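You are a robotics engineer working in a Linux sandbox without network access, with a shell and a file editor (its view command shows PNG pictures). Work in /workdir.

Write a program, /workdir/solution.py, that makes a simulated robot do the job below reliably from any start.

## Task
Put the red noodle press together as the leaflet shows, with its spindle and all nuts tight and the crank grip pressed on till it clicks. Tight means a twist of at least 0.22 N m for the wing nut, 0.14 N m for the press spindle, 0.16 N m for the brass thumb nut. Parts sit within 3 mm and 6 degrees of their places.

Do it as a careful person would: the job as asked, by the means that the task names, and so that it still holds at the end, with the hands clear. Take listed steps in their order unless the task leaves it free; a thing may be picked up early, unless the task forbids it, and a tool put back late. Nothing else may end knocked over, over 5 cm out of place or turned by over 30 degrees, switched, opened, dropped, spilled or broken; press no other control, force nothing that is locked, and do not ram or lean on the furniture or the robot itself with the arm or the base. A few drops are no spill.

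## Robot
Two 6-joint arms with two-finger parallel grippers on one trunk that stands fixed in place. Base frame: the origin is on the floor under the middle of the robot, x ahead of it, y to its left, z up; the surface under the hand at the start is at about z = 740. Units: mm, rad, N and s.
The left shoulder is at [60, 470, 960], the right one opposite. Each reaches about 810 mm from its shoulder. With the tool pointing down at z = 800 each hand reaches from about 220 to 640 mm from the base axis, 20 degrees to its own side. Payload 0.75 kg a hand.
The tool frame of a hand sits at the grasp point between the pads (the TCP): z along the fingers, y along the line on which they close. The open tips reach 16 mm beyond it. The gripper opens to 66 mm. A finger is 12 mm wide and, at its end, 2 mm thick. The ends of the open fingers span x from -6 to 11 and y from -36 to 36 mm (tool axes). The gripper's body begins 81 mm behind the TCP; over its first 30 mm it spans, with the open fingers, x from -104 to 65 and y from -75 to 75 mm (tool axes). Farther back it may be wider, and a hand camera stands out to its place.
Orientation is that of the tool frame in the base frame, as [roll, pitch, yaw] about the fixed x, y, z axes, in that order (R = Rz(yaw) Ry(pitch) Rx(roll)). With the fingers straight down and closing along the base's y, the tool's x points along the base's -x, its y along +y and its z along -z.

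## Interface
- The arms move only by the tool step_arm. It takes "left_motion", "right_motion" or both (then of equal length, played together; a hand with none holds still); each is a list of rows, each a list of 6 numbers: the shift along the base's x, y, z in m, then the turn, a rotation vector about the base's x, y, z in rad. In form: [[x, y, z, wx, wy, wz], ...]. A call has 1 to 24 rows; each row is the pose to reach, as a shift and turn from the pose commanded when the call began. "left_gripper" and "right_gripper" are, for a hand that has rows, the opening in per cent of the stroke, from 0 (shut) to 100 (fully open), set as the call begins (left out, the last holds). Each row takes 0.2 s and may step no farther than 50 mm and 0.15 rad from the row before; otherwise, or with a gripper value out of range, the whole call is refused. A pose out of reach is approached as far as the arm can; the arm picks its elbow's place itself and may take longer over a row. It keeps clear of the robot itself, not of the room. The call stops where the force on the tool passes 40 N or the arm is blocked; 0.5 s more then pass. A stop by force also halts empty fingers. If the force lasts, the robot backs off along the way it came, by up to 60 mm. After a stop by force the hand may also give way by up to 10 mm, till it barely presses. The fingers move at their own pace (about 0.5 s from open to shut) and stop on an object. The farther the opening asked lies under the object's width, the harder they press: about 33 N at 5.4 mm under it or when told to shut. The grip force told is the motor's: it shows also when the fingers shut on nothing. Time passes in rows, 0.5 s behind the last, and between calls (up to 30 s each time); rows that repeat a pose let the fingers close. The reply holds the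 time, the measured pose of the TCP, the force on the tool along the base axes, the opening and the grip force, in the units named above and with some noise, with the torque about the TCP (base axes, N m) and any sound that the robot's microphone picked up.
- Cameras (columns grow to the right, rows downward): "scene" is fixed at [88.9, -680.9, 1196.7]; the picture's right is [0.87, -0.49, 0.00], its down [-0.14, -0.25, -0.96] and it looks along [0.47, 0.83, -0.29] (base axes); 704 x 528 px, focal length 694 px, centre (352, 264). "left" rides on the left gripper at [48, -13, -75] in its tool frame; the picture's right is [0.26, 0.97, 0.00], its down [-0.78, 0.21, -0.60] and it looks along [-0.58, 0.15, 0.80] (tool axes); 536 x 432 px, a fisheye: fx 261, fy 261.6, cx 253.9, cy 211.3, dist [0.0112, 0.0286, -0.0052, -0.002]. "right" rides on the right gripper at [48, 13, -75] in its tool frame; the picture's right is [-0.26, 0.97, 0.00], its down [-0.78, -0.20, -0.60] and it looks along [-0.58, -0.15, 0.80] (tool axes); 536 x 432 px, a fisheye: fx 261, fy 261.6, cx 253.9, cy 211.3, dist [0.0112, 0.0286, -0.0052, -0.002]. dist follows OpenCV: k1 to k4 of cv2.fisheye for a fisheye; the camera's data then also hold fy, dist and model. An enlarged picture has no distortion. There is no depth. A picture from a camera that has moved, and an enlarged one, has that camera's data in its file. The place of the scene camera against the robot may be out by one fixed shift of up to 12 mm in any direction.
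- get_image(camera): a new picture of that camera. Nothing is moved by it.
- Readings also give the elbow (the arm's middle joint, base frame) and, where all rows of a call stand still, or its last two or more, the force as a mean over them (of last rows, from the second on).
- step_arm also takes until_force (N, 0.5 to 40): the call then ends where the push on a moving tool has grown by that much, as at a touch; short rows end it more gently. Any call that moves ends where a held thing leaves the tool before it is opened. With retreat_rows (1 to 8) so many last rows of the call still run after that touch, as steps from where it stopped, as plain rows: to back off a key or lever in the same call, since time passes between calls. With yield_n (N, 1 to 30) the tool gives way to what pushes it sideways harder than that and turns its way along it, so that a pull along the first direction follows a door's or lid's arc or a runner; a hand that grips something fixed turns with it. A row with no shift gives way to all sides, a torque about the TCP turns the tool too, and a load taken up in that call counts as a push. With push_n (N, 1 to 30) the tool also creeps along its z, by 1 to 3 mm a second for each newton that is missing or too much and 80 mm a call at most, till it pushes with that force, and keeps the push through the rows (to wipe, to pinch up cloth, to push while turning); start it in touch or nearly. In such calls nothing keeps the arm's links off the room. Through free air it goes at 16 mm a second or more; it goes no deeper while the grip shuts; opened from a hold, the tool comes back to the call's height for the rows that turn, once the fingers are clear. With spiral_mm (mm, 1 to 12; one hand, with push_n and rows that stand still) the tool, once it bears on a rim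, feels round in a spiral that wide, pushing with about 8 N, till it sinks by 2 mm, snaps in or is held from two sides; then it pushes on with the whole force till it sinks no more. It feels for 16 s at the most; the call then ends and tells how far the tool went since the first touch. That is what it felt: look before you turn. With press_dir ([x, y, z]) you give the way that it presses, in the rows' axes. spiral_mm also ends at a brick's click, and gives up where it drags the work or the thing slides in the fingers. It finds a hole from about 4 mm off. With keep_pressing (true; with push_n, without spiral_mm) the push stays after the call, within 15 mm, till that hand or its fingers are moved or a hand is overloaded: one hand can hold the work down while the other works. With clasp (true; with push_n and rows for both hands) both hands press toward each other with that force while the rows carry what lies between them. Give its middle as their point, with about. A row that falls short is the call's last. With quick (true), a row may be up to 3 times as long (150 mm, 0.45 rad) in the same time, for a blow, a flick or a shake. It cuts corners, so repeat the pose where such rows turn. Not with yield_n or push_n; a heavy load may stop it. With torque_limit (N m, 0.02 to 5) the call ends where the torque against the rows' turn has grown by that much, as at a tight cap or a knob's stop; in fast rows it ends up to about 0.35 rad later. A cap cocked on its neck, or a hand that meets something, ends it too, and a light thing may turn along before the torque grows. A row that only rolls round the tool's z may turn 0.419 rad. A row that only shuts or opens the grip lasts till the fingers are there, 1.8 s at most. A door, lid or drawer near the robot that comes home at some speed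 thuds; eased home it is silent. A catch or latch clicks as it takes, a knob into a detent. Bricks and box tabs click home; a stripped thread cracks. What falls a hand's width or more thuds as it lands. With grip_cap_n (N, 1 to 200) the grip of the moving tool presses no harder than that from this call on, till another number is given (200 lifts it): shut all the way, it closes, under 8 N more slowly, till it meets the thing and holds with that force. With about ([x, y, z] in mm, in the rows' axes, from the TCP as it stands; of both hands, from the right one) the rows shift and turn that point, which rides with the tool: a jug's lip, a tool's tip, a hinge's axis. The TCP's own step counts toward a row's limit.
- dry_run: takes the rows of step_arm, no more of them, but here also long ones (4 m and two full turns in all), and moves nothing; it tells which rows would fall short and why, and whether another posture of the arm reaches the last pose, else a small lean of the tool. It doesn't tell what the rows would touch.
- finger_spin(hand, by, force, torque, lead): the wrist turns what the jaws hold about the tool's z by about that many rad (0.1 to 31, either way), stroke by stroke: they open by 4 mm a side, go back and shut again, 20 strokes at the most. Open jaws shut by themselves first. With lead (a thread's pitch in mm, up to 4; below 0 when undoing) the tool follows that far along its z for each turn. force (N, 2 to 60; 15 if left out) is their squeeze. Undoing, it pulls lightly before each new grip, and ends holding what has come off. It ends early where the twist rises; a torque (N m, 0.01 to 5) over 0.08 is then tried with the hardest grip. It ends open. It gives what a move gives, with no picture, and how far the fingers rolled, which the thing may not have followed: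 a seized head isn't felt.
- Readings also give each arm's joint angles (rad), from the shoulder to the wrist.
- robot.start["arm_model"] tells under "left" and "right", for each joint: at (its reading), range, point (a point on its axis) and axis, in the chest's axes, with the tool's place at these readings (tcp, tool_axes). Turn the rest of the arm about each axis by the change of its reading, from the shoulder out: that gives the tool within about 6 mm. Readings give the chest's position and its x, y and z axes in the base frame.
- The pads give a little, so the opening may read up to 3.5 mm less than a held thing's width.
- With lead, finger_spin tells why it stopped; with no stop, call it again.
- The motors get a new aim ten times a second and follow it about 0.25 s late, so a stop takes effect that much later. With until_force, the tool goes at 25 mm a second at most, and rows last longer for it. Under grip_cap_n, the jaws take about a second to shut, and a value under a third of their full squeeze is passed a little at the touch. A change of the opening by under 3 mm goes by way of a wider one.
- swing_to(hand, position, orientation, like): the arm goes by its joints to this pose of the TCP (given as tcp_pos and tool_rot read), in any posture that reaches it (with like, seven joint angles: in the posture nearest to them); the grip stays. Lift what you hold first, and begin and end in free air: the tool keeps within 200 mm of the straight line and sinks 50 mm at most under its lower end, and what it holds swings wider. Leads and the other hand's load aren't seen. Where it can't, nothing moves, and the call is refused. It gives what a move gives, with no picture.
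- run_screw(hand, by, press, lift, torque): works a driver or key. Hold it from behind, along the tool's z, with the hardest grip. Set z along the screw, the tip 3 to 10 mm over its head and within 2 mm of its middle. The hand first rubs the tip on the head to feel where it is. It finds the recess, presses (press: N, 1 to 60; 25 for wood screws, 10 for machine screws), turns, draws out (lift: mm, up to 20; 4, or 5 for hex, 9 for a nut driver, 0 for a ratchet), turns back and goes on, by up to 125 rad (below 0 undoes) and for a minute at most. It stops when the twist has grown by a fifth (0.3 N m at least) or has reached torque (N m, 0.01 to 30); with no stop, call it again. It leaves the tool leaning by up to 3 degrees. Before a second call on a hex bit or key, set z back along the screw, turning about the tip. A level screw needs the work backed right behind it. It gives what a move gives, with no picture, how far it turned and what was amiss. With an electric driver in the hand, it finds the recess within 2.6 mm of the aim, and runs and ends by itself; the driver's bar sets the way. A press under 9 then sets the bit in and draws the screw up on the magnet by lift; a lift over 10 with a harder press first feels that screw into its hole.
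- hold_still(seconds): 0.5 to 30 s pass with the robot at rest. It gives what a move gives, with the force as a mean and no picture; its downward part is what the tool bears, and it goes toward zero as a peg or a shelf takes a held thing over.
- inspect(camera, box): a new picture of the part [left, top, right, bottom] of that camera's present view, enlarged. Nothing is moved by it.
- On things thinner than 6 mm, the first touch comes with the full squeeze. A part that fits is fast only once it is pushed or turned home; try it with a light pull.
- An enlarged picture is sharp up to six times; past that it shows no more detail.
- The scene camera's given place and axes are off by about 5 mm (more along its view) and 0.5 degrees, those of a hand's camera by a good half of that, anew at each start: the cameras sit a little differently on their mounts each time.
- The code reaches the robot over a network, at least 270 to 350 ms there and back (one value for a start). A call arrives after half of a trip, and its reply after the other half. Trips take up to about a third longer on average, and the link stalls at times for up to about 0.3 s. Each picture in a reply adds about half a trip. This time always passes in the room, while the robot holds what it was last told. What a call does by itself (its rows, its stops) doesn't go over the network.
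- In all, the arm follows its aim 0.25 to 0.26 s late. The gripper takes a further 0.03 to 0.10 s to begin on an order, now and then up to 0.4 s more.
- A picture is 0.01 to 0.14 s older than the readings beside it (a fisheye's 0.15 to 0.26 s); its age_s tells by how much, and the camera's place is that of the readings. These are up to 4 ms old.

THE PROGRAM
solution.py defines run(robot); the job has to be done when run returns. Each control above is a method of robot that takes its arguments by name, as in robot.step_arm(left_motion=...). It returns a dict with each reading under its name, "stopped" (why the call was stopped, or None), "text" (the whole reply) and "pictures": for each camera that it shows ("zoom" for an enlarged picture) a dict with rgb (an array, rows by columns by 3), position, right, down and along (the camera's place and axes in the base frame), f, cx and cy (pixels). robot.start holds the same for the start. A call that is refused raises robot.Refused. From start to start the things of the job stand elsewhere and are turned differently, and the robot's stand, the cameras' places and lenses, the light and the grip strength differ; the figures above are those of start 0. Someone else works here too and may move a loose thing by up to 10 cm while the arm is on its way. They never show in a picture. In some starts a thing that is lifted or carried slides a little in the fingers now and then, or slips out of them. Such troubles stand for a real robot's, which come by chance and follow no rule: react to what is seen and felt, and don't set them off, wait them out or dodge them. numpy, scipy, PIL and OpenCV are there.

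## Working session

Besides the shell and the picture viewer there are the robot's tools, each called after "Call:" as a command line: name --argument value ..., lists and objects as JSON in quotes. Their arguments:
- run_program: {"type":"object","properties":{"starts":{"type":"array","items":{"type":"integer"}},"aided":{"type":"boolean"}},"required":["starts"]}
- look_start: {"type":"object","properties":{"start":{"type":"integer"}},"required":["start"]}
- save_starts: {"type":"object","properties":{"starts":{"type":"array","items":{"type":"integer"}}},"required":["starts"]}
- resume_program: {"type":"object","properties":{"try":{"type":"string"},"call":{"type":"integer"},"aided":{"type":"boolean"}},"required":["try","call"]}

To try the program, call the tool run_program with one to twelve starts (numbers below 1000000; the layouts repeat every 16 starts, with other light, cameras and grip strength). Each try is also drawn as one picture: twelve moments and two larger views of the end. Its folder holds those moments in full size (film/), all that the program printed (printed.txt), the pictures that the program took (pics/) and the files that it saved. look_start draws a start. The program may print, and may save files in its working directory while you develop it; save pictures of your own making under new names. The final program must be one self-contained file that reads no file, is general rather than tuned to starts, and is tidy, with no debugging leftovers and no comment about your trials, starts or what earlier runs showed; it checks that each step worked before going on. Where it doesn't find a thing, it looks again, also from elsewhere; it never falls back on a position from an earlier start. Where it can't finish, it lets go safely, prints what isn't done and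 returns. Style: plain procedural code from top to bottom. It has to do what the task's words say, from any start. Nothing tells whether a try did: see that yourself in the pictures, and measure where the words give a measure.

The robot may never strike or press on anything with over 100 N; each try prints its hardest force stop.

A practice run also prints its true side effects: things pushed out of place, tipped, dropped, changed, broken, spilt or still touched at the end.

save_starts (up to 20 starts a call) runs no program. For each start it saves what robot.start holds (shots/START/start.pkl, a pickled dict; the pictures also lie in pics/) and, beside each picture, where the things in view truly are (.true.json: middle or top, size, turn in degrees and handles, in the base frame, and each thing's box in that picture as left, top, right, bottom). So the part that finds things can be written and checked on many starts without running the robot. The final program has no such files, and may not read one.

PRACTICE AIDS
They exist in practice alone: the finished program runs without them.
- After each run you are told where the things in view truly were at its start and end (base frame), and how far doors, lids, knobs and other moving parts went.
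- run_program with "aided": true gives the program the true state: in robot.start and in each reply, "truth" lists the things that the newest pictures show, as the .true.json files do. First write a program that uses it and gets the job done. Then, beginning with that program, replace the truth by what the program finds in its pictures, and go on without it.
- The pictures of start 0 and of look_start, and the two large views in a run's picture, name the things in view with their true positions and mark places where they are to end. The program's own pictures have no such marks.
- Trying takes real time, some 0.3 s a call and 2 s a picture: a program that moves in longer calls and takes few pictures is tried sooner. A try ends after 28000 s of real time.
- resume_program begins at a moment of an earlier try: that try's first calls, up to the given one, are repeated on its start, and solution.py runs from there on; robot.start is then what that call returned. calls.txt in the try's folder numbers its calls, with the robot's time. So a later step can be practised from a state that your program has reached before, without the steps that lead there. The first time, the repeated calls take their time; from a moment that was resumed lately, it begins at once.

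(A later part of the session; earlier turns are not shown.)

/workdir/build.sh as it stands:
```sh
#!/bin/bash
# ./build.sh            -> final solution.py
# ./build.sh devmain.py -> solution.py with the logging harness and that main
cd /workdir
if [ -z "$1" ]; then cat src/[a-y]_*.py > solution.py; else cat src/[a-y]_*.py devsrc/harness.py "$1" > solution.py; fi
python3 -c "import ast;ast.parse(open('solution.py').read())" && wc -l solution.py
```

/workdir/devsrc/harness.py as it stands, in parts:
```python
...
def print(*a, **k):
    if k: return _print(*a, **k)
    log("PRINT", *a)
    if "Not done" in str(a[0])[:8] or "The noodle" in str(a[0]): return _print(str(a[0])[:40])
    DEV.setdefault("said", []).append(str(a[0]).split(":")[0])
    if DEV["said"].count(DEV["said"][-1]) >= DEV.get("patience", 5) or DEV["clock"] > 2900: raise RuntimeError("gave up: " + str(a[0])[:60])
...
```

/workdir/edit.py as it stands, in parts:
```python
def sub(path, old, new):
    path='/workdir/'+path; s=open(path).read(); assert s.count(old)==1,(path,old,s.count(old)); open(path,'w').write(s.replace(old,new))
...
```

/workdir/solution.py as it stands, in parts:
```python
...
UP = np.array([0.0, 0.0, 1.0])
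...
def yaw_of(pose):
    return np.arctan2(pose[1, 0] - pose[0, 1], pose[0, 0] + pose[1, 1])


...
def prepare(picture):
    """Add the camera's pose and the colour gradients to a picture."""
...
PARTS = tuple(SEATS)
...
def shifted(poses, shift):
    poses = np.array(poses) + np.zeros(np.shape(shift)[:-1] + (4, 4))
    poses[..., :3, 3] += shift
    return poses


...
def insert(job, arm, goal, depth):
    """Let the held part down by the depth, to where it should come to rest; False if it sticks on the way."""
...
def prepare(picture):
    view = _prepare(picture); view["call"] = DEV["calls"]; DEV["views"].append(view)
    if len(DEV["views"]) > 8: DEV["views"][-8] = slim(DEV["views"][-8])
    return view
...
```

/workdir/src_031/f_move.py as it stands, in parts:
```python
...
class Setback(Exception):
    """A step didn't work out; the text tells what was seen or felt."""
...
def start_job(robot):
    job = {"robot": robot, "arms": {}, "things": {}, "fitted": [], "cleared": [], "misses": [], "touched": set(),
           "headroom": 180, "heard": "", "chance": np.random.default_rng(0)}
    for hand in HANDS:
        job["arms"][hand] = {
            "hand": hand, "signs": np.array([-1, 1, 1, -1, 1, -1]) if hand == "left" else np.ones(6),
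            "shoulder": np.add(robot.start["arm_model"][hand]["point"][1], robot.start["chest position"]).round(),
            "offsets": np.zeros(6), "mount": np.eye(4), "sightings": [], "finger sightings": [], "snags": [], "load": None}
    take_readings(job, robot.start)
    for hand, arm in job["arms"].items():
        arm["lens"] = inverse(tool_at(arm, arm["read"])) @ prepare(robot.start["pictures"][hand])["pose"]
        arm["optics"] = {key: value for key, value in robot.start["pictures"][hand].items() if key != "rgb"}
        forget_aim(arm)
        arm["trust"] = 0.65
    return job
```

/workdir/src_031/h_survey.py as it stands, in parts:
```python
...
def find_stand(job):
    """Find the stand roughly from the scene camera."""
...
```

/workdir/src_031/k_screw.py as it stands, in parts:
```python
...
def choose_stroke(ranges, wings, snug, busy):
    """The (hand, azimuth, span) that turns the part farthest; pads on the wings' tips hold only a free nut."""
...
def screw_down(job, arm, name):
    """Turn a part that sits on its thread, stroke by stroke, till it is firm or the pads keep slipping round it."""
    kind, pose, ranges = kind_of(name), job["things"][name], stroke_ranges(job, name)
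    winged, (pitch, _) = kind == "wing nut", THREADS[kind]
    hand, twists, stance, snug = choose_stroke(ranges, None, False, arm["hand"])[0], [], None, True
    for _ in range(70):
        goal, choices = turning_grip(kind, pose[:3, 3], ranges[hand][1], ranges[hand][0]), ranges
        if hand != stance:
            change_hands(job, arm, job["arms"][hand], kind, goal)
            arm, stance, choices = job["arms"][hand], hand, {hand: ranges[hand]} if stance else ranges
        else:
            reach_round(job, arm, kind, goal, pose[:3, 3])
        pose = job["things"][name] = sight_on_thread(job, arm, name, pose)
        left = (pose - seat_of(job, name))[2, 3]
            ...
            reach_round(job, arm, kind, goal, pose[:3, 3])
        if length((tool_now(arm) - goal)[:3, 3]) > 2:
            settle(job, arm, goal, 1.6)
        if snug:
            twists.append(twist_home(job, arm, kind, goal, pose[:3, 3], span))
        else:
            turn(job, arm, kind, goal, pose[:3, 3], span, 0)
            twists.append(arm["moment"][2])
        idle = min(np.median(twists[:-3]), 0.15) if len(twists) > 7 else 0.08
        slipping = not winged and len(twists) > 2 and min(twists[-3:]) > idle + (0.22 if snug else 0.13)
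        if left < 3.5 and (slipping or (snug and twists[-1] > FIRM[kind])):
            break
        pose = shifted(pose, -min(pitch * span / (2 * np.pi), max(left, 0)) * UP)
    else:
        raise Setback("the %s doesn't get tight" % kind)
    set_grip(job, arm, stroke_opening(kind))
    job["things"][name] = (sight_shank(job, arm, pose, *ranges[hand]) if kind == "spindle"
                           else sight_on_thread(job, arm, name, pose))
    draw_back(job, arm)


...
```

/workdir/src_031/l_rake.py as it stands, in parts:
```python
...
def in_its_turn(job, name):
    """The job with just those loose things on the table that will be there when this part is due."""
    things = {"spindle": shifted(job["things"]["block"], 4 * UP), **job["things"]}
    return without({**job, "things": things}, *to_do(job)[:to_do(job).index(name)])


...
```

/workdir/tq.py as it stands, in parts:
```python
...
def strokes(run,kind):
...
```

```bash
cd /workdir; cat src/h_survey.py src/i_plan.py
```

```text
# ---------------------------------------------------------------- finding things on the table

def table_grid(x0, x1, y0, y1, step):
    return np.stack(np.meshgrid(np.arange(x0, x1, step), np.arange(y0, y1, step), TABLE), -1).reshape(-1, 3)


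def in_sight(view, points, screens):
    pixels = project(view, points)
    seen = np.all((pixels > 10) & (pixels < np.array(view["tone"].shape[1::-1]) - 10), axis=1)
    seen[seen] = ~hidden(view["pose"][:3, 3], points[seen], view.get("fingers", []) + screens)
    return seen


def middle_of(body):
    return UP * body["bounds"].mean(0)


def radius_of(body):
    return length(np.concatenate(body["edges"])[:, :2]).max()


def table_scores(view, body, spots, turn, screens):
    """How well the body, so turned and moved to each of the spots, agrees with the view; NaN where unseen."""
    scores = np.full(len(spots), np.nan)
    cells = np.unique(spots[:, :2] // 120 @ (1, 100), return_inverse=True)[1]
    seen = in_sight(view, spots + carry(turn, middle_of(body)), screens)
    for cell in np.unique(cells[seen]):
        chosen = seen & (cells == cell)
        centre = spots[chosen].mean(0)
        points, tangents = visible_edges(view, [(body, shifted(turn, centre))], count=45)
        if len(points) > 10:
            pixels = project(view, points + (spots[chosen] - centre)[:, None])
            shrink = int(np.clip(3.0 * view["f"] / length(centre - view["pose"][:3, 3]), 2, 8))
            scores[chosen] = edge_scores(view, pixels, image_normals(view, points, tangents)[1], shrink)
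    return scores


def find_stand(job):
    """Find the stand roughly from the scene camera."""
    view = prepare(job["robot"].start["pictures"]["scene"])
    spots = table_grid(300, 760, -400, 450, 5.0)
    trials = []
    for yaw in np.arange(-30, 31, 6) * DEG:
        scores = np.nan_to_num(table_scores(view, SHAPES["stand"], spots, turning(2, yaw), []))
        trials.append((scores.max(), upright(*spots[scores.argmax()], yaw)))
    results = []
    for _, pose in sorted(trials, key=lambda trial: -trial[0])[:4]:
        motion, share, _ = locate(view, [(SHAPES["stand"], pose)], pose[:3, 3], np.diag([6, 6, 6, 0.01, 0.01, 0.05]))
        results.append((share, motion @ pose))
    share, pose = max(results, key=lambda result: result[0])
    job["things"]["stand"] = upright(*pose[:2, 3], TABLE, yaw_of(pose))
    return share


def lying(kind, yaws):
    """The poses of a fallen part over the origin, with its top toward the yaws."""
    middle, height, rise = FALLEN[kind]
    return turning(2, yaws) @ frame(height * UP, (0, np.pi / 2 - rise, 0)) @ frame(-middle * UP, np.pi / 2 * UP)


def likely_poses(views, body, turns, spots, screens, count):
    """The spots, each with one of the turns, where the views agree best with the body."""
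    scores = np.array([[table_scores(view, body, spots, turn, screens) for view in views] for turn in turns])
    scores = np.nansum(scores, 1) / (np.isfinite(scores).sum(1) + 0.7)
    best, found = scores.max(0), []
    while len(found) < count and best.max() > 0.17:
        index = best.argmax()
        found.append(shifted(turns[scores[:, index].argmax()], spots[index]))
        best[length(spots - spots[index]) < 20] = 0
    return found


def best_yaw(views, body, pose, period, others=()):
    """The pose turned about its own axis so that the body agrees best with the views."""
    poses = pose @ turning(2, np.arange(0, period, min(5 / radius_of(body), period / 6)))
    scores = np.zeros(len(poses))
    for view in views:
        shrink = int(np.clip(2.0 * view["f"] / length(pose[:3, 3] - view["pose"][:3, 3]), 2, 10))
        for index, trial in enumerate(poses):
            points, tangents = visible_edges(view, [(body, trial)], list(others) + view.get("fingers", []), 150)
            if len(points) > 10:
                scores[index] += edge_scores(view, *image_normals(view, points, tangents), shrink)
    return poses[scores.argmax()]


def tint(view, body, pose, screens):
    """The thing's brightness and colour against the table round it, as logarithms."""
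    reach = radius_of(body) + 2 * middle_of(body)[2] + 10
    spots = table_grid(-reach, reach, -reach, reach, reach / 25) + pose[:3, 3] * (1, 1, 0)
    spots = spots[in_sight(view, spots, screens)]
    covered = hidden(view["pose"][:3, 3], spots, [(body, pose)])
    if not 3 < covered.sum() < len(spots):
        return np.zeros(3)
    column, row = project(view, spots).round().astype(int).T
    red, green, blue = np.log(view["tone"][row, column]).T
    colours = np.c_[green, red - green, blue - green]
    return np.median(colours[covered], 0) - np.median(colours[~covered], 0)


def best_marked(views, mark, poses, lead=0.0):
    """That one of the poses in which the views best show a small mark of the thing; the first may have a lead."""
    shares = [sum(fit(view, [(mark, trial)], trial[:3, 3], np.diag([0.7] * 3 + [0] * 3)[:3], view["fingers"], (4, 3))[1]
                  for view in views) for trial in poses]
    return poses[np.argmax([shares[0] + lead] + shares[1:])]


def with_pin(views, kind, pose, lead=0.0):
    """A wheel's pose, turned by quarters to where the views show its pin; other poses stay as they are."""
    if kind != "wheel":
        return pose
    screened = [{**view, "fingers": view["fingers"] + [(CORES[kind], pose)]} for view in views]
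    return best_marked(screened, PIN, pose @ turning(2, AZIMUTHS[::9]), lead)


def best_views(views, kind, pose, screens):
    marks = carry(pose, np.concatenate(CORES[kind]["edges"])[::12, :3])
    seen = np.array([in_sight(view, marks, screens).mean() for view in views])
    detail = np.array([view["f"] / length((pose - view["pose"])[:3, 3]) for view in views])
    worth = (seen > 0.55) * (detail > 0.68) * seen ** 3 * detail
    return [views[index] for index in np.argsort(worth)[::-1][:3] if worth[index] > 0.3 * max(worth)]


def judge(views, kind, pose, pivot, freedom, screens):
    """Fit the thing in each view; returns how well its edges and colour fit, and its mean pose."""
    shares, tints, changes = [], [], []
    for view in views:
        widest = int(7 * view["f"] / length(pivot - view["pose"][:3, 3]))
        reaches = (widest, 9, 5, 3) if widest > 12 else (9, 5, 3)
        motion, share, _ = fit(view, [(SHAPES[kind], pose)], pivot, freedom, screens + view["fingers"], reaches)
        shares.append(share)
        tints.append(tint(view, SHAPES[kind], motion @ pose, screens))
        changes.append(np.r_[(carry(motion, pivot) - pivot) * (1, 1, 0), rotation_vector(motion)])
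    stain = length((np.mean(tints, 0) - TINTS[kind]) * (0.3, 1, 1)) if kind in TINTS else 0
    return ((np.mean(shares) + max(shares)) / 2 - max(stain - 0.13, 0),
            about(pivot, *np.split(np.average(changes, 0, np.array(shares) ** 4 + 1e-9), 2)) @ pose)


def examine(views, kind, pose, screens):
    """Fit the whole thing in the nearest views; returns how well it fits there, and its pose."""
    views, freedom = best_views(views, kind, pose, screens), np.diag([2.5, 2.5, 1.5, 0, 0, 0.08])[[0, 1, 2, 5]]
    if not views:
        return 0.0, pose
    results = []
    if abs(pose[2, 2]) > 0.9:
        for view in [None] + views[:2]:
            trial = pose
            if view:
                trial = locate(view, [(CORES[kind], pose)], pose[:3, 3], freedom[:2], screens + view["fingers"])[0] @ pose
            if kind in PERIODS:
                period = PERIODS[kind] / (4 if kind == "wheel" else 1)
                trial = best_yaw([view] if view else views[:2], SHAPES[kind], trial, period, screens)
            results.append(judge(views, kind, trial, trial[:3, 3], freedom, screens))
            quality, best = max(results, key=lambda result: result[0])
            if not 0.17 < quality < 0.5:
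                break
        return quality, with_pin(views, kind, best)
    pivot = carry(pose, FALLEN[kind][0] * UP)
    freedom = np.r_[freedom, [np.r_[0, 0, 0, pose[:3, 2] * 0.25 * (kind in PERIODS)]]]
    for end in (0, np.pi):
        _, trial = judge(views, kind, about(pivot, turn=end * UP) @ pose, pivot, freedom, screens)
        results.append(judge(views, kind, trial, pivot, freedom, screens))
    quality, pose = max(results, key=lambda result: result[0])
    return quality, best_marked(views, DOUGH, [result[1] for result in results]) if kind == "barrel" else pose


def candidates(job, kind, views, spots, fallen, count):
    """(quality, pose) for the likeliest places of such a thing among the free spots."""
    screens = press_bodies(job)
    spots = spots[distance_to(bodies_of(job), spots + 4 * UP) > 7]
    turns = turning(2, np.arange(0, 90, 18 if kind == "block" else 90) * DEG)
    poses = likely_poses(views, CORES[kind], turns, spots, screens, count) if kind != "spindle" else []
    if kind == "spindle" and "block" in job["things"]:
        poses = [shifted(job["things"]["block"], 4 * UP)]
    if fallen and kind in INVERTIBLE:
        turns = frame(2 * middle_of(SHAPES[kind]), (np.pi, 0, 0))[None]
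        poses += likely_poses(views, CORES[kind], turns, spots, screens, min(count, 3))
    if fallen and kind in FALLEN and kind != "die":
        turns = lying(kind, np.arange(0, np.pi * (1 if kind in ("barrel", "piston") else 2), min(9 / FALLEN[kind][0], 0.35)))
        rolls = turning(2, np.array((0, 0.28, -0.28) if kind == "wing nut" else (0,)))
        poses += likely_poses(views, SHAPES[kind], np.concatenate(turns @ rolls[:, None]), spots, screens, min(count, 5))
    return [examine(views, kind, pose, screens) for pose in poses]


def look_round(job, arm, spot, distance=330, spread=0.5):
    """Views of a spot on the table from up to three sides."""
    views = [view_from(job, arm, spot * (1, 1, 0) + TABLE * UP, distance, elevation, swing, spread=spread)
             for elevation, swing in ((1.2, 0.0), (0.95, 0.6), (0.95, -0.6))]
    return [view for view in views if view]


def look_closer(job, kind, quality, pose, fallen):
    """Judge a doubtful candidate anew in enlarged views; returns its quality and pose."""
    spot = carry(pose, middle_of(SHAPES[kind]))
    for arm in sorted(job["arms"].values(), key=lambda arm: length(arm["shoulder"] - spot) - 100 * (arm is job["last arm"])):
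        views = look_round(job, arm, spot, 280, 0.38 if kind in ("sieve", "cross head", "spindle") else 0.3)
        if views:
            near = table_grid(spot[0] - 24, spot[0] + 25, spot[1] - 24, spot[1] + 25, 3.0)
            results = [examine(views, kind, pose, press_bodies(job))] + candidates(job, kind, views, near, fallen, 2)
            closer, pose = max(results, key=lambda result: result[0])
            return max(closer, (quality + closer) / 2), pose
    return quality, pose


def search(job, names, views, spots, fallen=False, closer=False, guesses=()):
    """Look for these things, all of one kind, among the free spots and guessed poses; enter those found in the job."""
    kind, names, looks = kind_of(names[0]), list(names), len(names) + 2
    results = candidates(job, kind, views, spots, fallen, 4 + 3 * len(names))
    results += [examine(views, kind, pose, press_bodies(job)) for pose in guesses]
    results = [(quality - 0.1 * sum(missed == kind and length((place - pose)[:3, 3]) < 12 for missed, place in job["misses"])
                + 0.15 * (kind == "spindle" and standing(pose)), pose) for quality, pose in results]
    for quality, pose in sorted(results, key=lambda result: -result[0]):
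        middle = carry(pose, middle_of(SHAPES[kind]))
        if not names or not looks or quality < 0.3 or distance_to(bodies_of(job), middle[None])[0] < 5:
            continue
        if closer and (not standing(pose) or (kind != "spindle" and (fallen or quality < 0.54))):
            (quality, pose), looks = look_closer(job, kind, quality, pose, fallen), looks - 1
            job["misses"] += [(kind, pose)] * int(quality <= 0.45)
        if quality > 0.45:
            job["things"][names.pop(0)] = pose


def work_area(job):
    x, y = job["things"]["stand"][:2, 3]
    return table_grid(x - 310, x + 170, y - 345, y + 290, 4.0)


def missing(job, kind):
    names = [name for name in PARTS + ("block",) if kind_of(name) == kind]
    held = [arm["load"][0] for arm in job["arms"].values() if arm["load"]]
    return [name for name in names if name not in job["things"] and name not in held]


def search_missing(job, views, fallen=None):
    """Search the views for all that is missing; one kind may have fallen over."""
    for kind in sorted(SEARCH_ORDER, key=lambda kind: kind == fallen):
        if missing(job, kind) and (kind != "spindle" or kind == fallen):
            search(job, missing(job, kind), views, work_area(job), kind == fallen, True)
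    if fallen != "spindle" and missing(job, "spindle") and "block" in job["things"]:
        job["things"]["spindle"] = shifted(job["things"]["block"], 4 * UP)


def look_over(job, arm, elevation=1.2, swing=0.0):
    """Views of this arm's side of the table."""
    side = np.sign(arm["shoulder"][1])
    targets = carry(job["things"]["stand"], ((50, side * 165 - 20, 0), (-150, side * 200 - 20, 0), (-130, side * 50, 0)))
    views = [view_from(job, arm, target, 400, elevation, side * swing) for target in targets]
    return [view for view in views if view]


def look_behind(job, arm, elevation=0.95):
    side = np.sign(arm["shoulder"][1])
    view = view_from(job, arm, carry(job["things"]["stand"], (105, 0, 0)), 300, elevation, -side * 0.7, spread=0.42)
    return [view] if view else []


def survey(job):
    """Calibrate both arms against the stand and find the parts and what stands near them."""
    if find_stand(job) < 0.5:
        raise Setback("the stand isn't in the scene camera's view")
    views = []
    for arm in job["arms"].values():
        side = np.sign(arm["shoulder"][1])
        for distance, elevation, swing, roll in ((420, 0.8, 0, 0), (330, 0.55, 0.6, 0.3), (330, 0.7, -0.6, -0.3),
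                                                 (340, 1.0, 0.2, -0.3), (380, 0.6, -0.2, 0.3)):
            if len(arm["sightings"]) < 3 or not arm["finger sightings"]:
                view = view_from(job, arm, carry(job["things"]["stand"], (0, 0, 90)), distance, elevation,
                                 side * swing, side * roll, 0.45)
                if not arm["finger sightings"]:
                    sight_fingers(job, arm)
                views += [view] if view and sight_stand(job, arm, place_view(arm, view)) else []
        if not arm["sightings"]:
            raise Setback("the %s hand's camera doesn't show the stand" % arm["hand"])
        views += look_over(job, arm)
    views = [place_view(job["arms"][view["hand"]], view) for view in views]
    search_missing(job, views)
    spots = work_area(job)
    search(job, ["tub %d" % number for number in range(4)], views, spots[spots[:, 1] < spots[0, 1] + 80])
    search_again(job, PARTS)


def search_again(job, wanted, fallen=None):
    """Look from other sides till the wanted parts are found."""
    job["headroom"] = 180
    for elevation, swing in ((1.05, 0.6), (1.0, -0.5), (0.8, 0.2)):
        for arm in job["arms"].values():
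            if any(name in missing(job, kind_of(name)) for name in wanted):
                search_missing(job, look_behind(job, arm, elevation - 0.1) + look_over(job, arm, elevation, swing), fallen)
    job["headroom"] = 40


def find_again(job, name):
    """Search anew for a part that has moved or fallen, and for other loose things that have left their places."""
    known, views, job["headroom"] = dict(job["things"]), [], 180
    for arm in sorted(job["arms"].values(), key=lambda arm: arm is not job["last arm"]):
        if name in known and not views:
            views += look_round(job, arm, known[name][:3, 3])
        views += look_over(job, arm, 1.15, job["chance"].uniform(-0.3, 0.5))
    job["things"].pop(name, None)
    for other in to_do(job) + ["block"]:
        if other in job["things"] and other != "spindle" and best_views(views, kind_of(other), known[other], press_bodies(job)):
            if examine(views, kind_of(other), known[other], press_bodies(job))[0] < 0.3:
                del job["things"][other]
    if "block" not in job["things"] and "spindle" not in job["fitted"]:
        job["things"].pop("spindle", None)
    search_missing(job, views, kind_of(name) if name in job["touched"] else None)
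    for other in sorted(set(known) - {name}):
        job["things"].setdefault(other, known[other])
    search_again(job, [name], kind_of(name))


# ---------------------------------------------------------------- choosing grips
# A grip is an azimuth in the part's frame and a tilt of the fingers from straight down.

AZIMUTHS = np.arange(36) * 10 * DEG
TILTS = np.array([0, 10, 20, 28, 35, 42, 48, 55, 63]) * DEG
# Where the fingertips' lowest corner goes, the width held, the opening before, and the handiest tilt.
GRIPS = {
    "sieve": ((-68, 0, 3), 13.6, 32, 0.3),
    "die": ((0, 0, 18.3), 41.6, 62, 0.55),
    "ring": ((0, 0, 1.2), 54, 66, 0.5),
    "barrel": ((0, 0, 45), 52, 66, 0.7),
    "piston": ((0, 0, 23), 42, 56, 0.6),
    "cross head": ((0, 0, 3), 30, 46, 0.5),
    "wing nut": ((0, 0, 2.5), 16, 30, 0.6),
    "spindle": ((0, 0, 85), 28, 44, 0.8),
    "wheel": ((0, 0, 11.5), 26, 40, 0.65),
    "thumb nut": ((0, 0, 7), 27, 41, 0.7),
    "crank grip": ((0, 0, 13), 16, 30, 0.7),
}
# Opening from these parts, the fingers must also clear the wider thing just below them.
WIDER_BELOW = {"die": 54, "piston": 52}
# The grips that a part's shape allows, and the turns of it that its seat allows, in steps of the azimuths.
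GRIP_SIDES = {"sieve": [0, 18], "cross head": [9, 27], "wing nut": [34, 35, 0, 1, 2, 16, 17, 18, 19, 20]}
SEAT_TURNS = {"sieve": [0], "cross head": [0, 18], "wheel": [0, 9, 18, 27]}
# Tilts and pinches that serve only to move a part out of an awkward place, or to stand it up.
ANY_TILTS = np.r_[TILTS[1:], np.array([70, 80, 90, 100, 110, 118, 124, 132, 140]) * DEG]
ANY_TILTS = np.r_[-ANY_TILTS[::-1], 0, ANY_TILTS]
PINCHES = {
    "sieve": [((x, 0, 3), 13.6, 32, [0, 18]) for x in (-80, -50)],
    "cross head": [((0, y, 3), 30, 46, [9, 27]) for y in (-35, 35)],
    "die": [((0, 0, 9), 54, 66, list(range(36)))],
    "wing nut": [((0, 0, 11), 38, 54, [8, 9, 10, 26, 27, 28])],
    "wheel": [((-41.5 * np.cos(a), -41.5 * np.sin(a), 2), 7, 22, [(side + 9) % 36, (side + 27) % 36])
              for side, a in enumerate(AZIMUTHS) if side % 9 in (3, 6)],
}


def main_pinch(kind):
    return GRIPS[kind][:3] + (GRIP_SIDES.get(kind, list(range(36))),)


def release_opening(kind, width):
    return min(max(width, WIDER_BELOW.get(kind, 0)) + 9, STROKE)


def grip_pose(spot, azimuth, tilt):
    """The tool's pose in the part's frame, with the pads over the spot."""
    turn, side = heading(azimuth, tilt), np.where(tilt < 0, -1, 1)
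    beyond = 5 * np.sin(tilt) - 5.6 * side * np.cos(tilt)
    ahead = np.stack(np.broadcast_arrays(beyond * np.cos(azimuth), beyond * np.sin(azimuth), 0), -1)
    return shifted(turn, spot + ahead - turn[..., :3, :3] @ TIP - 5.6 * side[..., None] * turn[..., :3, 0])


def drawn_back(poses, share=1.0):
    """The tool, drawn back from a grip so that its camera has the part in full view."""
    return shifted(poses, share * (15 * UP - 45 * poses[..., :3, 2]))


def way_costs(job, arm, ways, opening, bodies, costs=0.0):
    """Add what it costs to go through each list of poses: infinity where the arm can't or would touch something.

    Postures near those in which the arm has been held up cost more.
    """
    joints = joints_for(arm, np.stack(ways))
    able = in_range(joints).all(0) & (abs(np.diff(joints, axis=0)).max((0, -1), initial=0) < 1.2) & np.isfinite(costs)
    room = np.where(able, 24.0, 0)
    for stop in joints:
        able = room > 2
        if able.any():
            room[able] = np.minimum(room[able], clearance(job, arm, stop[able], opening, bodies))
    effort = strain(joints) + sum(4 * np.exp(-(length((joints - snag) * JOINT_REACH) / 60) ** 2) for snag in arm["snags"])
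    return np.maximum(costs, np.where(room > 2, effort.max(0) + 6 / np.maximum(room - 1, 1), np.inf))


def lift_for(name):
    return 58 if name == "spindle" else max(30, SEATS[name][2] + 10)


def slant_costs(kind, poses, grips):
    """The fingers close along a level line, but on a round part that lies the line may slant."""
    slant = abs(grips[..., 2, 1])
    return np.where(slant < np.where((poses[..., 2, 2] < 0.5) & (kind not in PERIODS), 0.6, 0.22), 4 * slant ** 2, np.inf)


def table_costs(job, arm, name, pose, pinch, tilts=TILTS):
    """The cost of each grip (azimuth, tilt) for taking the part up from this pose, or putting it down there."""
    (spot, width, opening, sides), others = pinch, bodies_of(job, [name])
    grips = pose @ grip_pose(spot, AZIMUTHS[sides, None], tilts)
    costs = np.full((36, len(tilts)), np.inf)
    rim = rim_of(kind_of(name), pose)
    lifted = distance_to(others, rim + np.multiply.outer((0, 7, 14, 22), UP)[:, None], 4.0).min(1)
    if rim[:, 2].min() < TABLE + 2 and lifted.min() < min(lifted[0], 2) - 1.5:
        return costs
    costs[sides] = np.where(grips[..., 2, 2] < -0.4, slant_costs(kind_of(name), pose, grips), np.inf)
    costs[sides] = way_costs(job, arm, [drawn_back(grips, share) for share in (0, 0.3, 0.6, 1)], opening,
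                             others + [(SHAPES[kind_of(name)], pose)], costs[sides])
    costs[sides] = way_costs(job, arm, [shifted(grips, lift_for(name) * UP)], width, others, costs[sides])
    return costs


def seat_of(job, name):
    """The part's pose on the finished press, before any turn about its own axis."""
    mate, spot, _ = SEATS[name]
    pose = job["things"][mate]
    return upright(*carry(pose, spot), yaw_of(pose))


def stroke_room(costs, most):
    """For each azimuth, by how many steps the hand can turn clockwise from there."""
    able = np.isfinite(costs)
    return np.cumprod([np.roll(able, steps, 0) for steps in range(most + 1)], 0).sum(0) - 1


def seat_costs(job, arm, name):
    """The cost of each grip, told in the seat's frame, for bringing the part to its seat and leaving it there."""
    kind, bodies, width = kind_of(name), bodies_of(job, [name]), GRIPS[kind_of(name)][1]
    grips = seat_of(job, name) @ grip_pose(GRIPS[kind][0], AZIMUTHS[:, None], TILTS)
    above = shifted(grips, (26 if name == "sieve" else SEATS[name][2] + 12) * UP)
    sight = (above[..., None, :3, :] @ np.array([(x, 0, z, 1) for x in (0, 30) for z in (-30, -45, -60, -75)])[..., None])
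    costs = np.where(distance_to(bodies, sight[..., 0], 20.0).min(-1) > 14, 0, np.inf)
    costs = way_costs(job, arm, [grips, drawn_back(grips, 0.5), drawn_back(grips)], release_opening(kind, width), bodies, costs)
    if kind in THREADS:
        costs = costs + 0.25 * (10 - stroke_room(costs, 10))
    back = above[..., :3, 0] * (1, 1, 0)
    back /= length(back)[..., None]
    swept = rim_of(kind, seat_of(job, name)) + (above - grips)[0, 0, :3, 3] + np.multiply.outer((20, 45), back[:, :1])
    blocked = (distance_to(bodies, swept, 9.0).min((0, 2)) < 4) | (name == "sieve")
    costs = np.min([way_costs(job, arm, [shifted(above, far * way) for far in (0, 20, 45, 80)], width, bodies, start)
                    for way, start in ((-job["things"]["stand"][:3, 0], costs),
                                       (back, np.where(blocked[:, None], np.inf, costs)))], 0)
    return costs + 1.5 * (TILTS - GRIPS[kind][3]) ** 2


def best_match(taking, leaving, turns):
    """The cheapest (cost, azimuth's index, tilt's index, turn) that both takes a part up and leaves it, so turned."""
    totals = np.stack([taking + np.roll(leaving, -turn, 0) for turn in turns], -1)
    side, tilt, turn = np.unravel_index(totals.argmin(), totals.shape)
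    return totals.min(), side, tilt, AZIMUTHS[turns[turn]]


def free_places(job, name, fallen=False):
    """Poses among the parts on the table in which this one can be put down for a moment, the roomiest first."""
    kind, stand, others = kind_of(name), job["things"]["stand"], bodies_of(job, [name])
    if name == "spindle" and not fallen:
        return [shifted(job["things"]["block"], 4 * UP)]
    spots = table_grid(-240, -80, -190, 200, 20.0) - TABLE * UP
    spots = carry(stand, spots[(abs(spots[:, 1]) > 100) | (name == "sieve" or "sieve" in job["fitted"])])
    room = np.min([distance_to(others, spots + z * UP) for z in (5, 60)], 0)
    liking, places = np.minimum(room, 80) - 0.05 * length(spots - spots.mean(0)), []
    yaws = np.array([-40, 40, 0, -80, 80]) * DEG if kind in GRIP_SIDES else np.zeros(1)
    turns = lying(kind, AZIMUTHS[::4]) if fallen else turning(2, yaws - np.pi / 2 * (kind == "cross head"))
    for _ in range(14):
        spot = spots[liking.argmax()]
        liking[length(spots - spot) < 45] = -np.inf
        for pose in shifted(turns, spot):
            rim = rim_of(kind, pose)
            if distance_to(others, rim).min() > 12 and carry(inverse(stand), rim)[:, 0].min() > -280:
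                places.append(pose)
    return places


def spare_place(job, arm):
    """The handiest free pose on the table for the held part, gripped as it is."""
    name, held = arm["load"]
    kind = kind_of(name)
    for fallen in (False, True)[:1 + (kind in FALLEN)]:
        places = np.reshape(free_places(job, name, fallen), (-1, 1, 4, 4))
        poses = (places @ turning(2, AZIMUTHS[table_turns(kind)])).reshape(-1, 4, 4)
        grips = poses @ inverse(held)
        costs = way_costs(job, arm, [grips, drawn_back(grips), shifted(grips, lift_for(name) * UP)], arm["pinch"][2],
                          bodies_of(job), slant_costs(kind, poses, grips))
        if np.isfinite(costs).any():
            return poses[costs.argmin()]
    raise Setback("there is no place to put the %s down" % kind)


def cheapest(moves):
    return min(moves + [{"cost": np.inf}], key=lambda move: move["cost"])


def table_turns(kind):
    """The turns, in steps of the azimuths, by which a part may be put down otherwise than planned."""
    return [0] if kind == "sieve" else [0, 18] if kind in GRIP_SIDES else list(range(36))


def best_move(job, name, start, end, pinch, tilts, turns, leaving=None):
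    """The cheapest way to move the part between two poses with one grip."""
    moves = []
    for hand, arm in job["arms"].items():
        taking = table_costs(job, arm, name, start, pinch, tilts)
        if np.isfinite(taking).any():
            cost, side, tilt, turn = best_match(
                taking, leaving[hand] if leaving else table_costs(job, arm, name, end, pinch, tilts) + 0.5 * abs(tilts), turns)
            moves.append({"cost": cost, "name": name, "arm": arm, "pinch": pinch, "pose": end @ turning(2, turn),
                          "grip": grip_pose(pinch[0], AZIMUTHS[side], tilts[tilt]), "final": bool(leaving)})
    return cheapest(moves)


def aside_move(job, name):
    """The cheapest move that puts a part down in a free place: upright, or else lying so that it can be stood up."""
    kind, pose = kind_of(name), job["things"][name]
    stops = free_places(job, name)[:12]

    def move_between(start, ends):
        return cheapest([best_move(job, name, start, end, pinch, TILTS if standing(pose) else ANY_TILTS, table_turns(kind))
                         for end in ends for pinch in [main_pinch(kind)] + PINCHES.get(kind, [])])

    best = move_between(pose, stops)
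    if best["cost"] > 6 and not standing(pose):
        for stop in free_places(job, name, True)[:45]:
            move = move_between(pose, [stop])
            if move["cost"] + 3 < best["cost"]:
                best = cheapest([best, {**move, "cost": move["cost"] + move_between(stop, stops[:2])["cost"]}])
            if best["cost"] < 6:
                break
    return best


def plan_move(job, name):
    """The next move toward the part's seat: straight there, or to a place where a better grip can be had."""
    kind, pose, seat = kind_of(name), job["things"][name], seat_of(job, name)
    if not standing(pose):
        return aside_move(job, name)
    leaving = {hand: seat_costs(job, arm, name) for hand, arm in job["arms"].items()}
    stops, onward = free_places(job, name), {}

    def to_seat(start):
        return best_move(job, name, start, seat, main_pinch(kind), TILTS, SEAT_TURNS.get(kind, range(36)), leaving)

    best = to_seat(pose)
    for pinch, tilts in [(main_pinch(kind), TILTS)] + [(pinch, ANY_TILTS) for pinch in [main_pinch(kind)] + PINCHES.get(kind, [])]:
        least = min(table_costs(job, arm, name, pose, pinch, tilts).min() for arm in job["arms"].values())
        least += np.min(list(leaving.values())) + 3
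        for index, stop in enumerate(stops):
            if best["cost"] <= least:
                break
            if index not in onward:
                onward[index] = to_seat(stop)["cost"] + 1.5
            if onward[index] < best["cost"]:
                move = best_move(job, name, pose, stop, pinch, tilts, table_turns(kind))
                best = cheapest([best, {**move, "cost": move["cost"] + onward[index]}])
        if best["cost"] < 9:
            break
    return best
```

```bash
cd /workdir; python3 - <<'E'
from tq import *
for run in ['031_start156','031_start144','031_start159','031_start153','030_start140']:
    S=strokes(run,'spindle')
    print(run,S[0][1:3],S[0][7],' '.join('%.0f:%.2f'%(s[3],s[4]) for s in S))
E
python3 tq.py thumb_nut 031_start156 | cut -c1-400; grep -n "spindle\|thumb\|wing" runs/031_start156/printed.txt | head; sed -n '1,3p' runs/031_start156/calls.txt | cut -c1-300; ls runs/031_start156
```

```text
031_start156 ('l', 93) 33.3 0:0.07 10:0.08 9:0.10 8:0.11 6:0.16 4:0.09 3:0.12 1:0.33 -0:0.24 -0:0.17 -1:0.23 -0:0.22 -0:0.24 -0:0.11 -1:0.26 -0:0.21 -1:0.25 -0:0.17 -0:0.24 0:0.30 -0:0.22 -0:0.25 -1:0.24 -0:0.24 -0:0.21 -0:0.23 -0:0.21 -0:0.22 -1:0.23 -0:0.31 -0:0.25 -1:0.19 -0:0.21 -1:0.25 -0:0.23 -1:0.19 0:0.23 -0:0.20 -1:0.24 -0:0.16 -0:0.24 -0:0.18 -0:0.24 -0:0.32 -0:0.36 -0:0.27 -0:0.18 -0:0.28 -1:0.23 -0:0.30 -0:0.21 -0:0.28 -0:0.22 -0:0.20 -0:0.24 -0:0.20 0:0.21 -1:0.20 -0:0.21 -0:0.27 -0:0.00 -0:0.25 -0:0.21 -0:0.22 -1:0.19 -0:0.23 -0:0.22 -0:0.15 -0:0.24 -0:0.23 -0:0.30 -1:0.33 -0:0.35 -0:0.35
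031_start144 ('l', 93) 26.3 0:0.17 10:0.06 10:0.08 8:0.08 7:0.09 6:0.07 5:0.13 3:0.08 2:0.07 1:0.35 -0:0.41 -0:0.30
031_start159 ('l', 93) 33.3 1:0.14 11:0.11 9:0.05 8:0.09 6:0.09 5:0.11 3:0.09 2:0.30 -0:0.38 -0:0.41
031_start153 ('l', 86) 32.7 1:0.11 12:0.09 10:0.10 9:0.10 7:0.14 6:0.10 4:0.09 3:0.14 2:0.24 1:0.47 1:0.35
030_start140 ('l', 100) 30.3 1:0.07 11:0.13 10:0.05 8:0.14 6:0.05 5:0.10 3:0.10 2:0.34 0:0.44 0:0.41
031_start156 77 ('l', 9) grip 32.8 idle 0.10+-0.02 / 0.14+-0.02 0.9:0.17/0.21/24.8 0.6:0.12/0.14/25.2 0.6:0.22/0.24/25.2 0.6:0.29/0.31/25.2 0.6:0.39/0.41/24.8 0.6:0.66/0.67/25.6
1 7.8 s step_arm
2 10.3 s step_arm
3 10.6 s inspect
calls.txt
film
film.png
fits
job_barrel.pkl
job_crankgrip.pkl
job_crosshead.pkl
job_die.pkl
job_piston.pkl
job_ring.pkl
job_sieve.pkl
job_spindle.pkl
job_survey.pkl
job_thumbnut.pkl
job_wheel.pkl
job_wingnut1.pkl
job_wingnut2.pkl
log.txt
pics
printed.txt
solution.py
trace.pkl
```

```bash
cd /workdir; python3 - <<'E'
from edit import *
sub('src/k_screw.py','''    hand, twists, stance, snug = choose_stroke(ranges, None, False, arm["hand"])[0], [], None, True
''','''    hand, twists, stance, snug, surplus = choose_stroke(ranges, None, False, arm["hand"])[0], [], None, True, 0
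''')
sub('src/k_screw.py','''        idle = min(np.median(twists[:-3]), 0.15) if len(twists) > 7 else 0.08
        slipping = not winged and len(twists) > 2 and min(twists[-3:]) > idle + (0.22 if snug else 0.13)
''','''        idle = min(np.median(twists[:-3]), 0.15) if len(twists) > 7 else 0.08
        lead = pitch * span / (2 * np.pi)
        surplus = surplus + lead if left < 3.5 else 0
        felt = max(twists) if surplus > 12 else min(twists[-3:])
        slipping = not winged and len(twists) > 2 and felt > idle + (0.22 if snug else 0.13)
''')
sub('src/k_screw.py','''-min(pitch * span / (2 * np.pi), max(left, 0)) * UP)''','''-min(lead, max(left, 0)) * UP)''')
sub('src/k_screw.py','''    """Turn a part that sits on its thread, stroke by stroke, till it is firm or the pads keep slipping round it."""
''','''    """Turn a part that sits on its thread, stroke by stroke, till it is firm or the pads keep slipping round it.

    They slip if three strokes in a row go hard, or if more strokes have gone by than its thread had room for.
    """
''')
sub('src/h_survey.py','''def find_stand(job):
    """Find the stand roughly from the scene camera."""
    view = prepare(job["robot"].start["pictures"]["scene"])
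    spots''','''def find_stand(job, picture, lean):
    """Find the stand roughly, in the picture of a camera that may lean by so much; False if it isn't seen."""
    view = prepare(picture)
    spots''')
sub('src/h_survey.py','''np.diag([6, 6, 6, 0.01, 0.01, 0.05]))''','''np.diag([6, 6, 6, lean, lean, 0.05]))''')
sub('src/h_survey.py','''TABLE, yaw_of(pose))
    return share
''','''TABLE, yaw_of(pose))
    return share > 0.5
''')
sub('src/h_survey.py','''    if find_stand(job) < 0.5:
        raise Setback("the stand isn't in the scene camera's view")
''','''    if not any(find_stand(job, job["robot"].get_image(camera=camera)["pictures"][camera], lean)
               for camera, lean in (("scene", 0.01), ("scene", 0.02), ("left", 0.04), ("right", 0.04))):
        raise Setback("no camera shows the stand")
''')
sub('src/l_rake.py','''    things = {"spindle": shifted(job["things"]["block"], 4 * UP), **job["things"]}
''','''    things = dict(job["things"])
    if "block" in things:
        things.setdefault("spindle", shifted(things["block"], 4 * UP))
''')
sub('src/f_move.py','''"headroom": 180, "heard": "", "chance"''','''"move": {"name": PARTS[0]}, "headroom": 180, "heard": "", "chance"''')
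E
grep -n "find_stand" -r devsrc dev.py dry.py mc.py | head; ./build.sh; python3 - <<'E'
import pickle,sys,time,numpy as np, glob, json
sys.path.insert(0,'/workdir')
import solution as S
from multiprocessing import Pool
def one(n):
    st=pickle.load(open('/workdir/shots/%d/start.pkl'%n,'rb')); out=[]
    for cam,lean in (('scene',0.01),('left',0.04),('right',0.04)):
        job={'things':{}}; t=time.time()
        ok=S.find_stand(job,st['pictures'][cam],lean)
        out.append('%s %s %s yaw %.0f %.0fs'%(cam,ok,job['things']['stand'][:2,3].round(),S.yaw_of(job['things']['stand'])/S.DEG,time.time()-t))
    return n,out
for n in (0,3,4,8,12,14): print(*one(n))
E
```

```text
devsrc/m1.py:4:    log("stand", find_stand(job), job["things"]["stand"][:3, 3])
2360 solution.py
0 ['scene True [510. 100.] yaw 0 2s', 'left False [552.  67.] yaw -3 2s', 'right False [472.  46.] yaw -18 3s']
3 ['scene True [516. -16.] yaw 1 2s', 'left True [515. -10.] yaw 4 2s', 'right False [ 610. -177.] yaw 31 2s']
4 ['scene True [559.  30.] yaw -0 2s', 'left True [586.  27.] yaw 0 2s', 'right False [549. -27.] yaw 4 2s']
8 ['scene True [525. 184.] yaw -0 2s', 'left True [489. 165.] yaw -1 1s', 'right False [749. 123.] yaw 7 2s']
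12 ['scene True [474. 218.] yaw 0 1s', 'left True [449. 200.] yaw -1 1s', 'right False [707.  95.] yaw -31 2s']
14 ['scene True [511.  28.] yaw 0 2s', 'left False [294.  92.] yaw -2 2s', 'right False [ 752. -151.] yaw 2 2s']
```

```bash
cd /workdir; ./build.sh; python3 - < lint.py; awk 'length>132' solution.py | wc -l; (timeout 200 python3 dry.py 7 | tail -5); ./build.sh; grep -n "harness\|log(\|open(\|pickle\|TODO" solution.py | head; python3 -c "import solution"; rm -rf src_032; cp -r src src_032; cp solution.py solution_032.py
```

```text
2360 solution.py
unused ['run']
longest line 134
2
7 29s  |spe [2.0]wh@r38/20:4.2 [0.9]l-30/63:11.9 th(611,68) th(591,96) th(588,131) th(603,162) [0.7]th@l-69/28:1.7 [0.9]l-40/48:1.2 l115/r50 |whl [2.0]l-120/35:2.6
2360 solution.py
289:        tone = cv2.resize(np.log(view["tone"]), None, fx=1 / shrink, fy=1 / shrink, interpolation=cv2.INTER_AREA)
1061:    red, green, blue = np.log(view["tone"][row, column]).T
```

```bash
cd /workdir; grep -n '.\{126,\}' src/*.py | cut -c1-190
```

```text
src/d_parts.py:27:DOUGH = shape(circle(22.5, 10), circle(22.5, 55), {"solids": lathe([(22, 10), (22, 55)])["solids"] + hoop(22.7, 26, 0, 75)["solids"]})
src/e_arm.py:104:    flesh = [np.c_[np.einsum("c,ncx->nx", (a, a, 0.5 - a, 0.5 - a), thick), np.ptp(thick[..., 1], axis=1) / 2] for a in (0.14, 0.36)]
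src/f_move.py:134:    legs = np.maximum.reduce([length(np.diff(poses[:, :3, 3], axis=0)), 310 * turns, 150 * abs(np.diff(path, axis=0)).max(1)])
src/f_move.py:181:            grades[a, b] = sum(np.any(along < np.minimum(np.minimum(room[a] + rise * gone, room[b] + rise * (gone[-1] - gone))
src/f_move.py:198:            40 * UP, 125 * UP, 80 * UP - 40 * pose[:3, 2], 30 * UP - 90 * pose[:3, 2], 120 * back, (-70, 0, 0), (-120, 0, 30),
src/h_survey.py:301:        if other in job["things"] and other != "spindle" and best_views(views, kind_of(other), known[other], press_bodies(job)):
src/i_plan.py:121:    costs = way_costs(job, arm, [grips, drawn_back(grips, 0.5), drawn_back(grips)], release_opening(kind, width), bodies, costs)
src/i_plan.py:193:                taking, leaving[hand] if leaving else table_costs(job, arm, name, end, pinch, tilts) + 0.5 * abs(tilts), turns)
src/i_plan.py:231:    for pinch, tilts in [(main_pinch(kind), TILTS)] + [(pinch, ANY_TILTS) for pinch in [main_pinch(kind)] + PINCHES.get(kind, [])]:
src/j_handle.py:119:    motion, share, _ = locate(view, press_bodies(job, name), pivot, np.diag([2.0] * 3 + [0.005] * 3), view["fingers"] + screens)
src/j_handle.py:272:    slide = max([far for far in (40, 25, 12) if distance_to(loose, rim_of("sieve", seat) - far * ahead).min() > 5], default=6)
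src/l_rake.py:43:    costs = [way_costs(job, arm, [grips, drawn_back(grips)], opening, bodies_of(job, [name])) for arm in job["arms"].values()]
src/l_rake.py:107:                      for run in (longest, 0.6 * longest, 0.35 * longest)[:1 if first else 3] for toll, step, poses in rake_strokes(
src/l_rake.py:174:        if other in job["things"] and other not in (name, "spindle") and length(spots - job["things"][other][:3, 3]).min() < 170:
```

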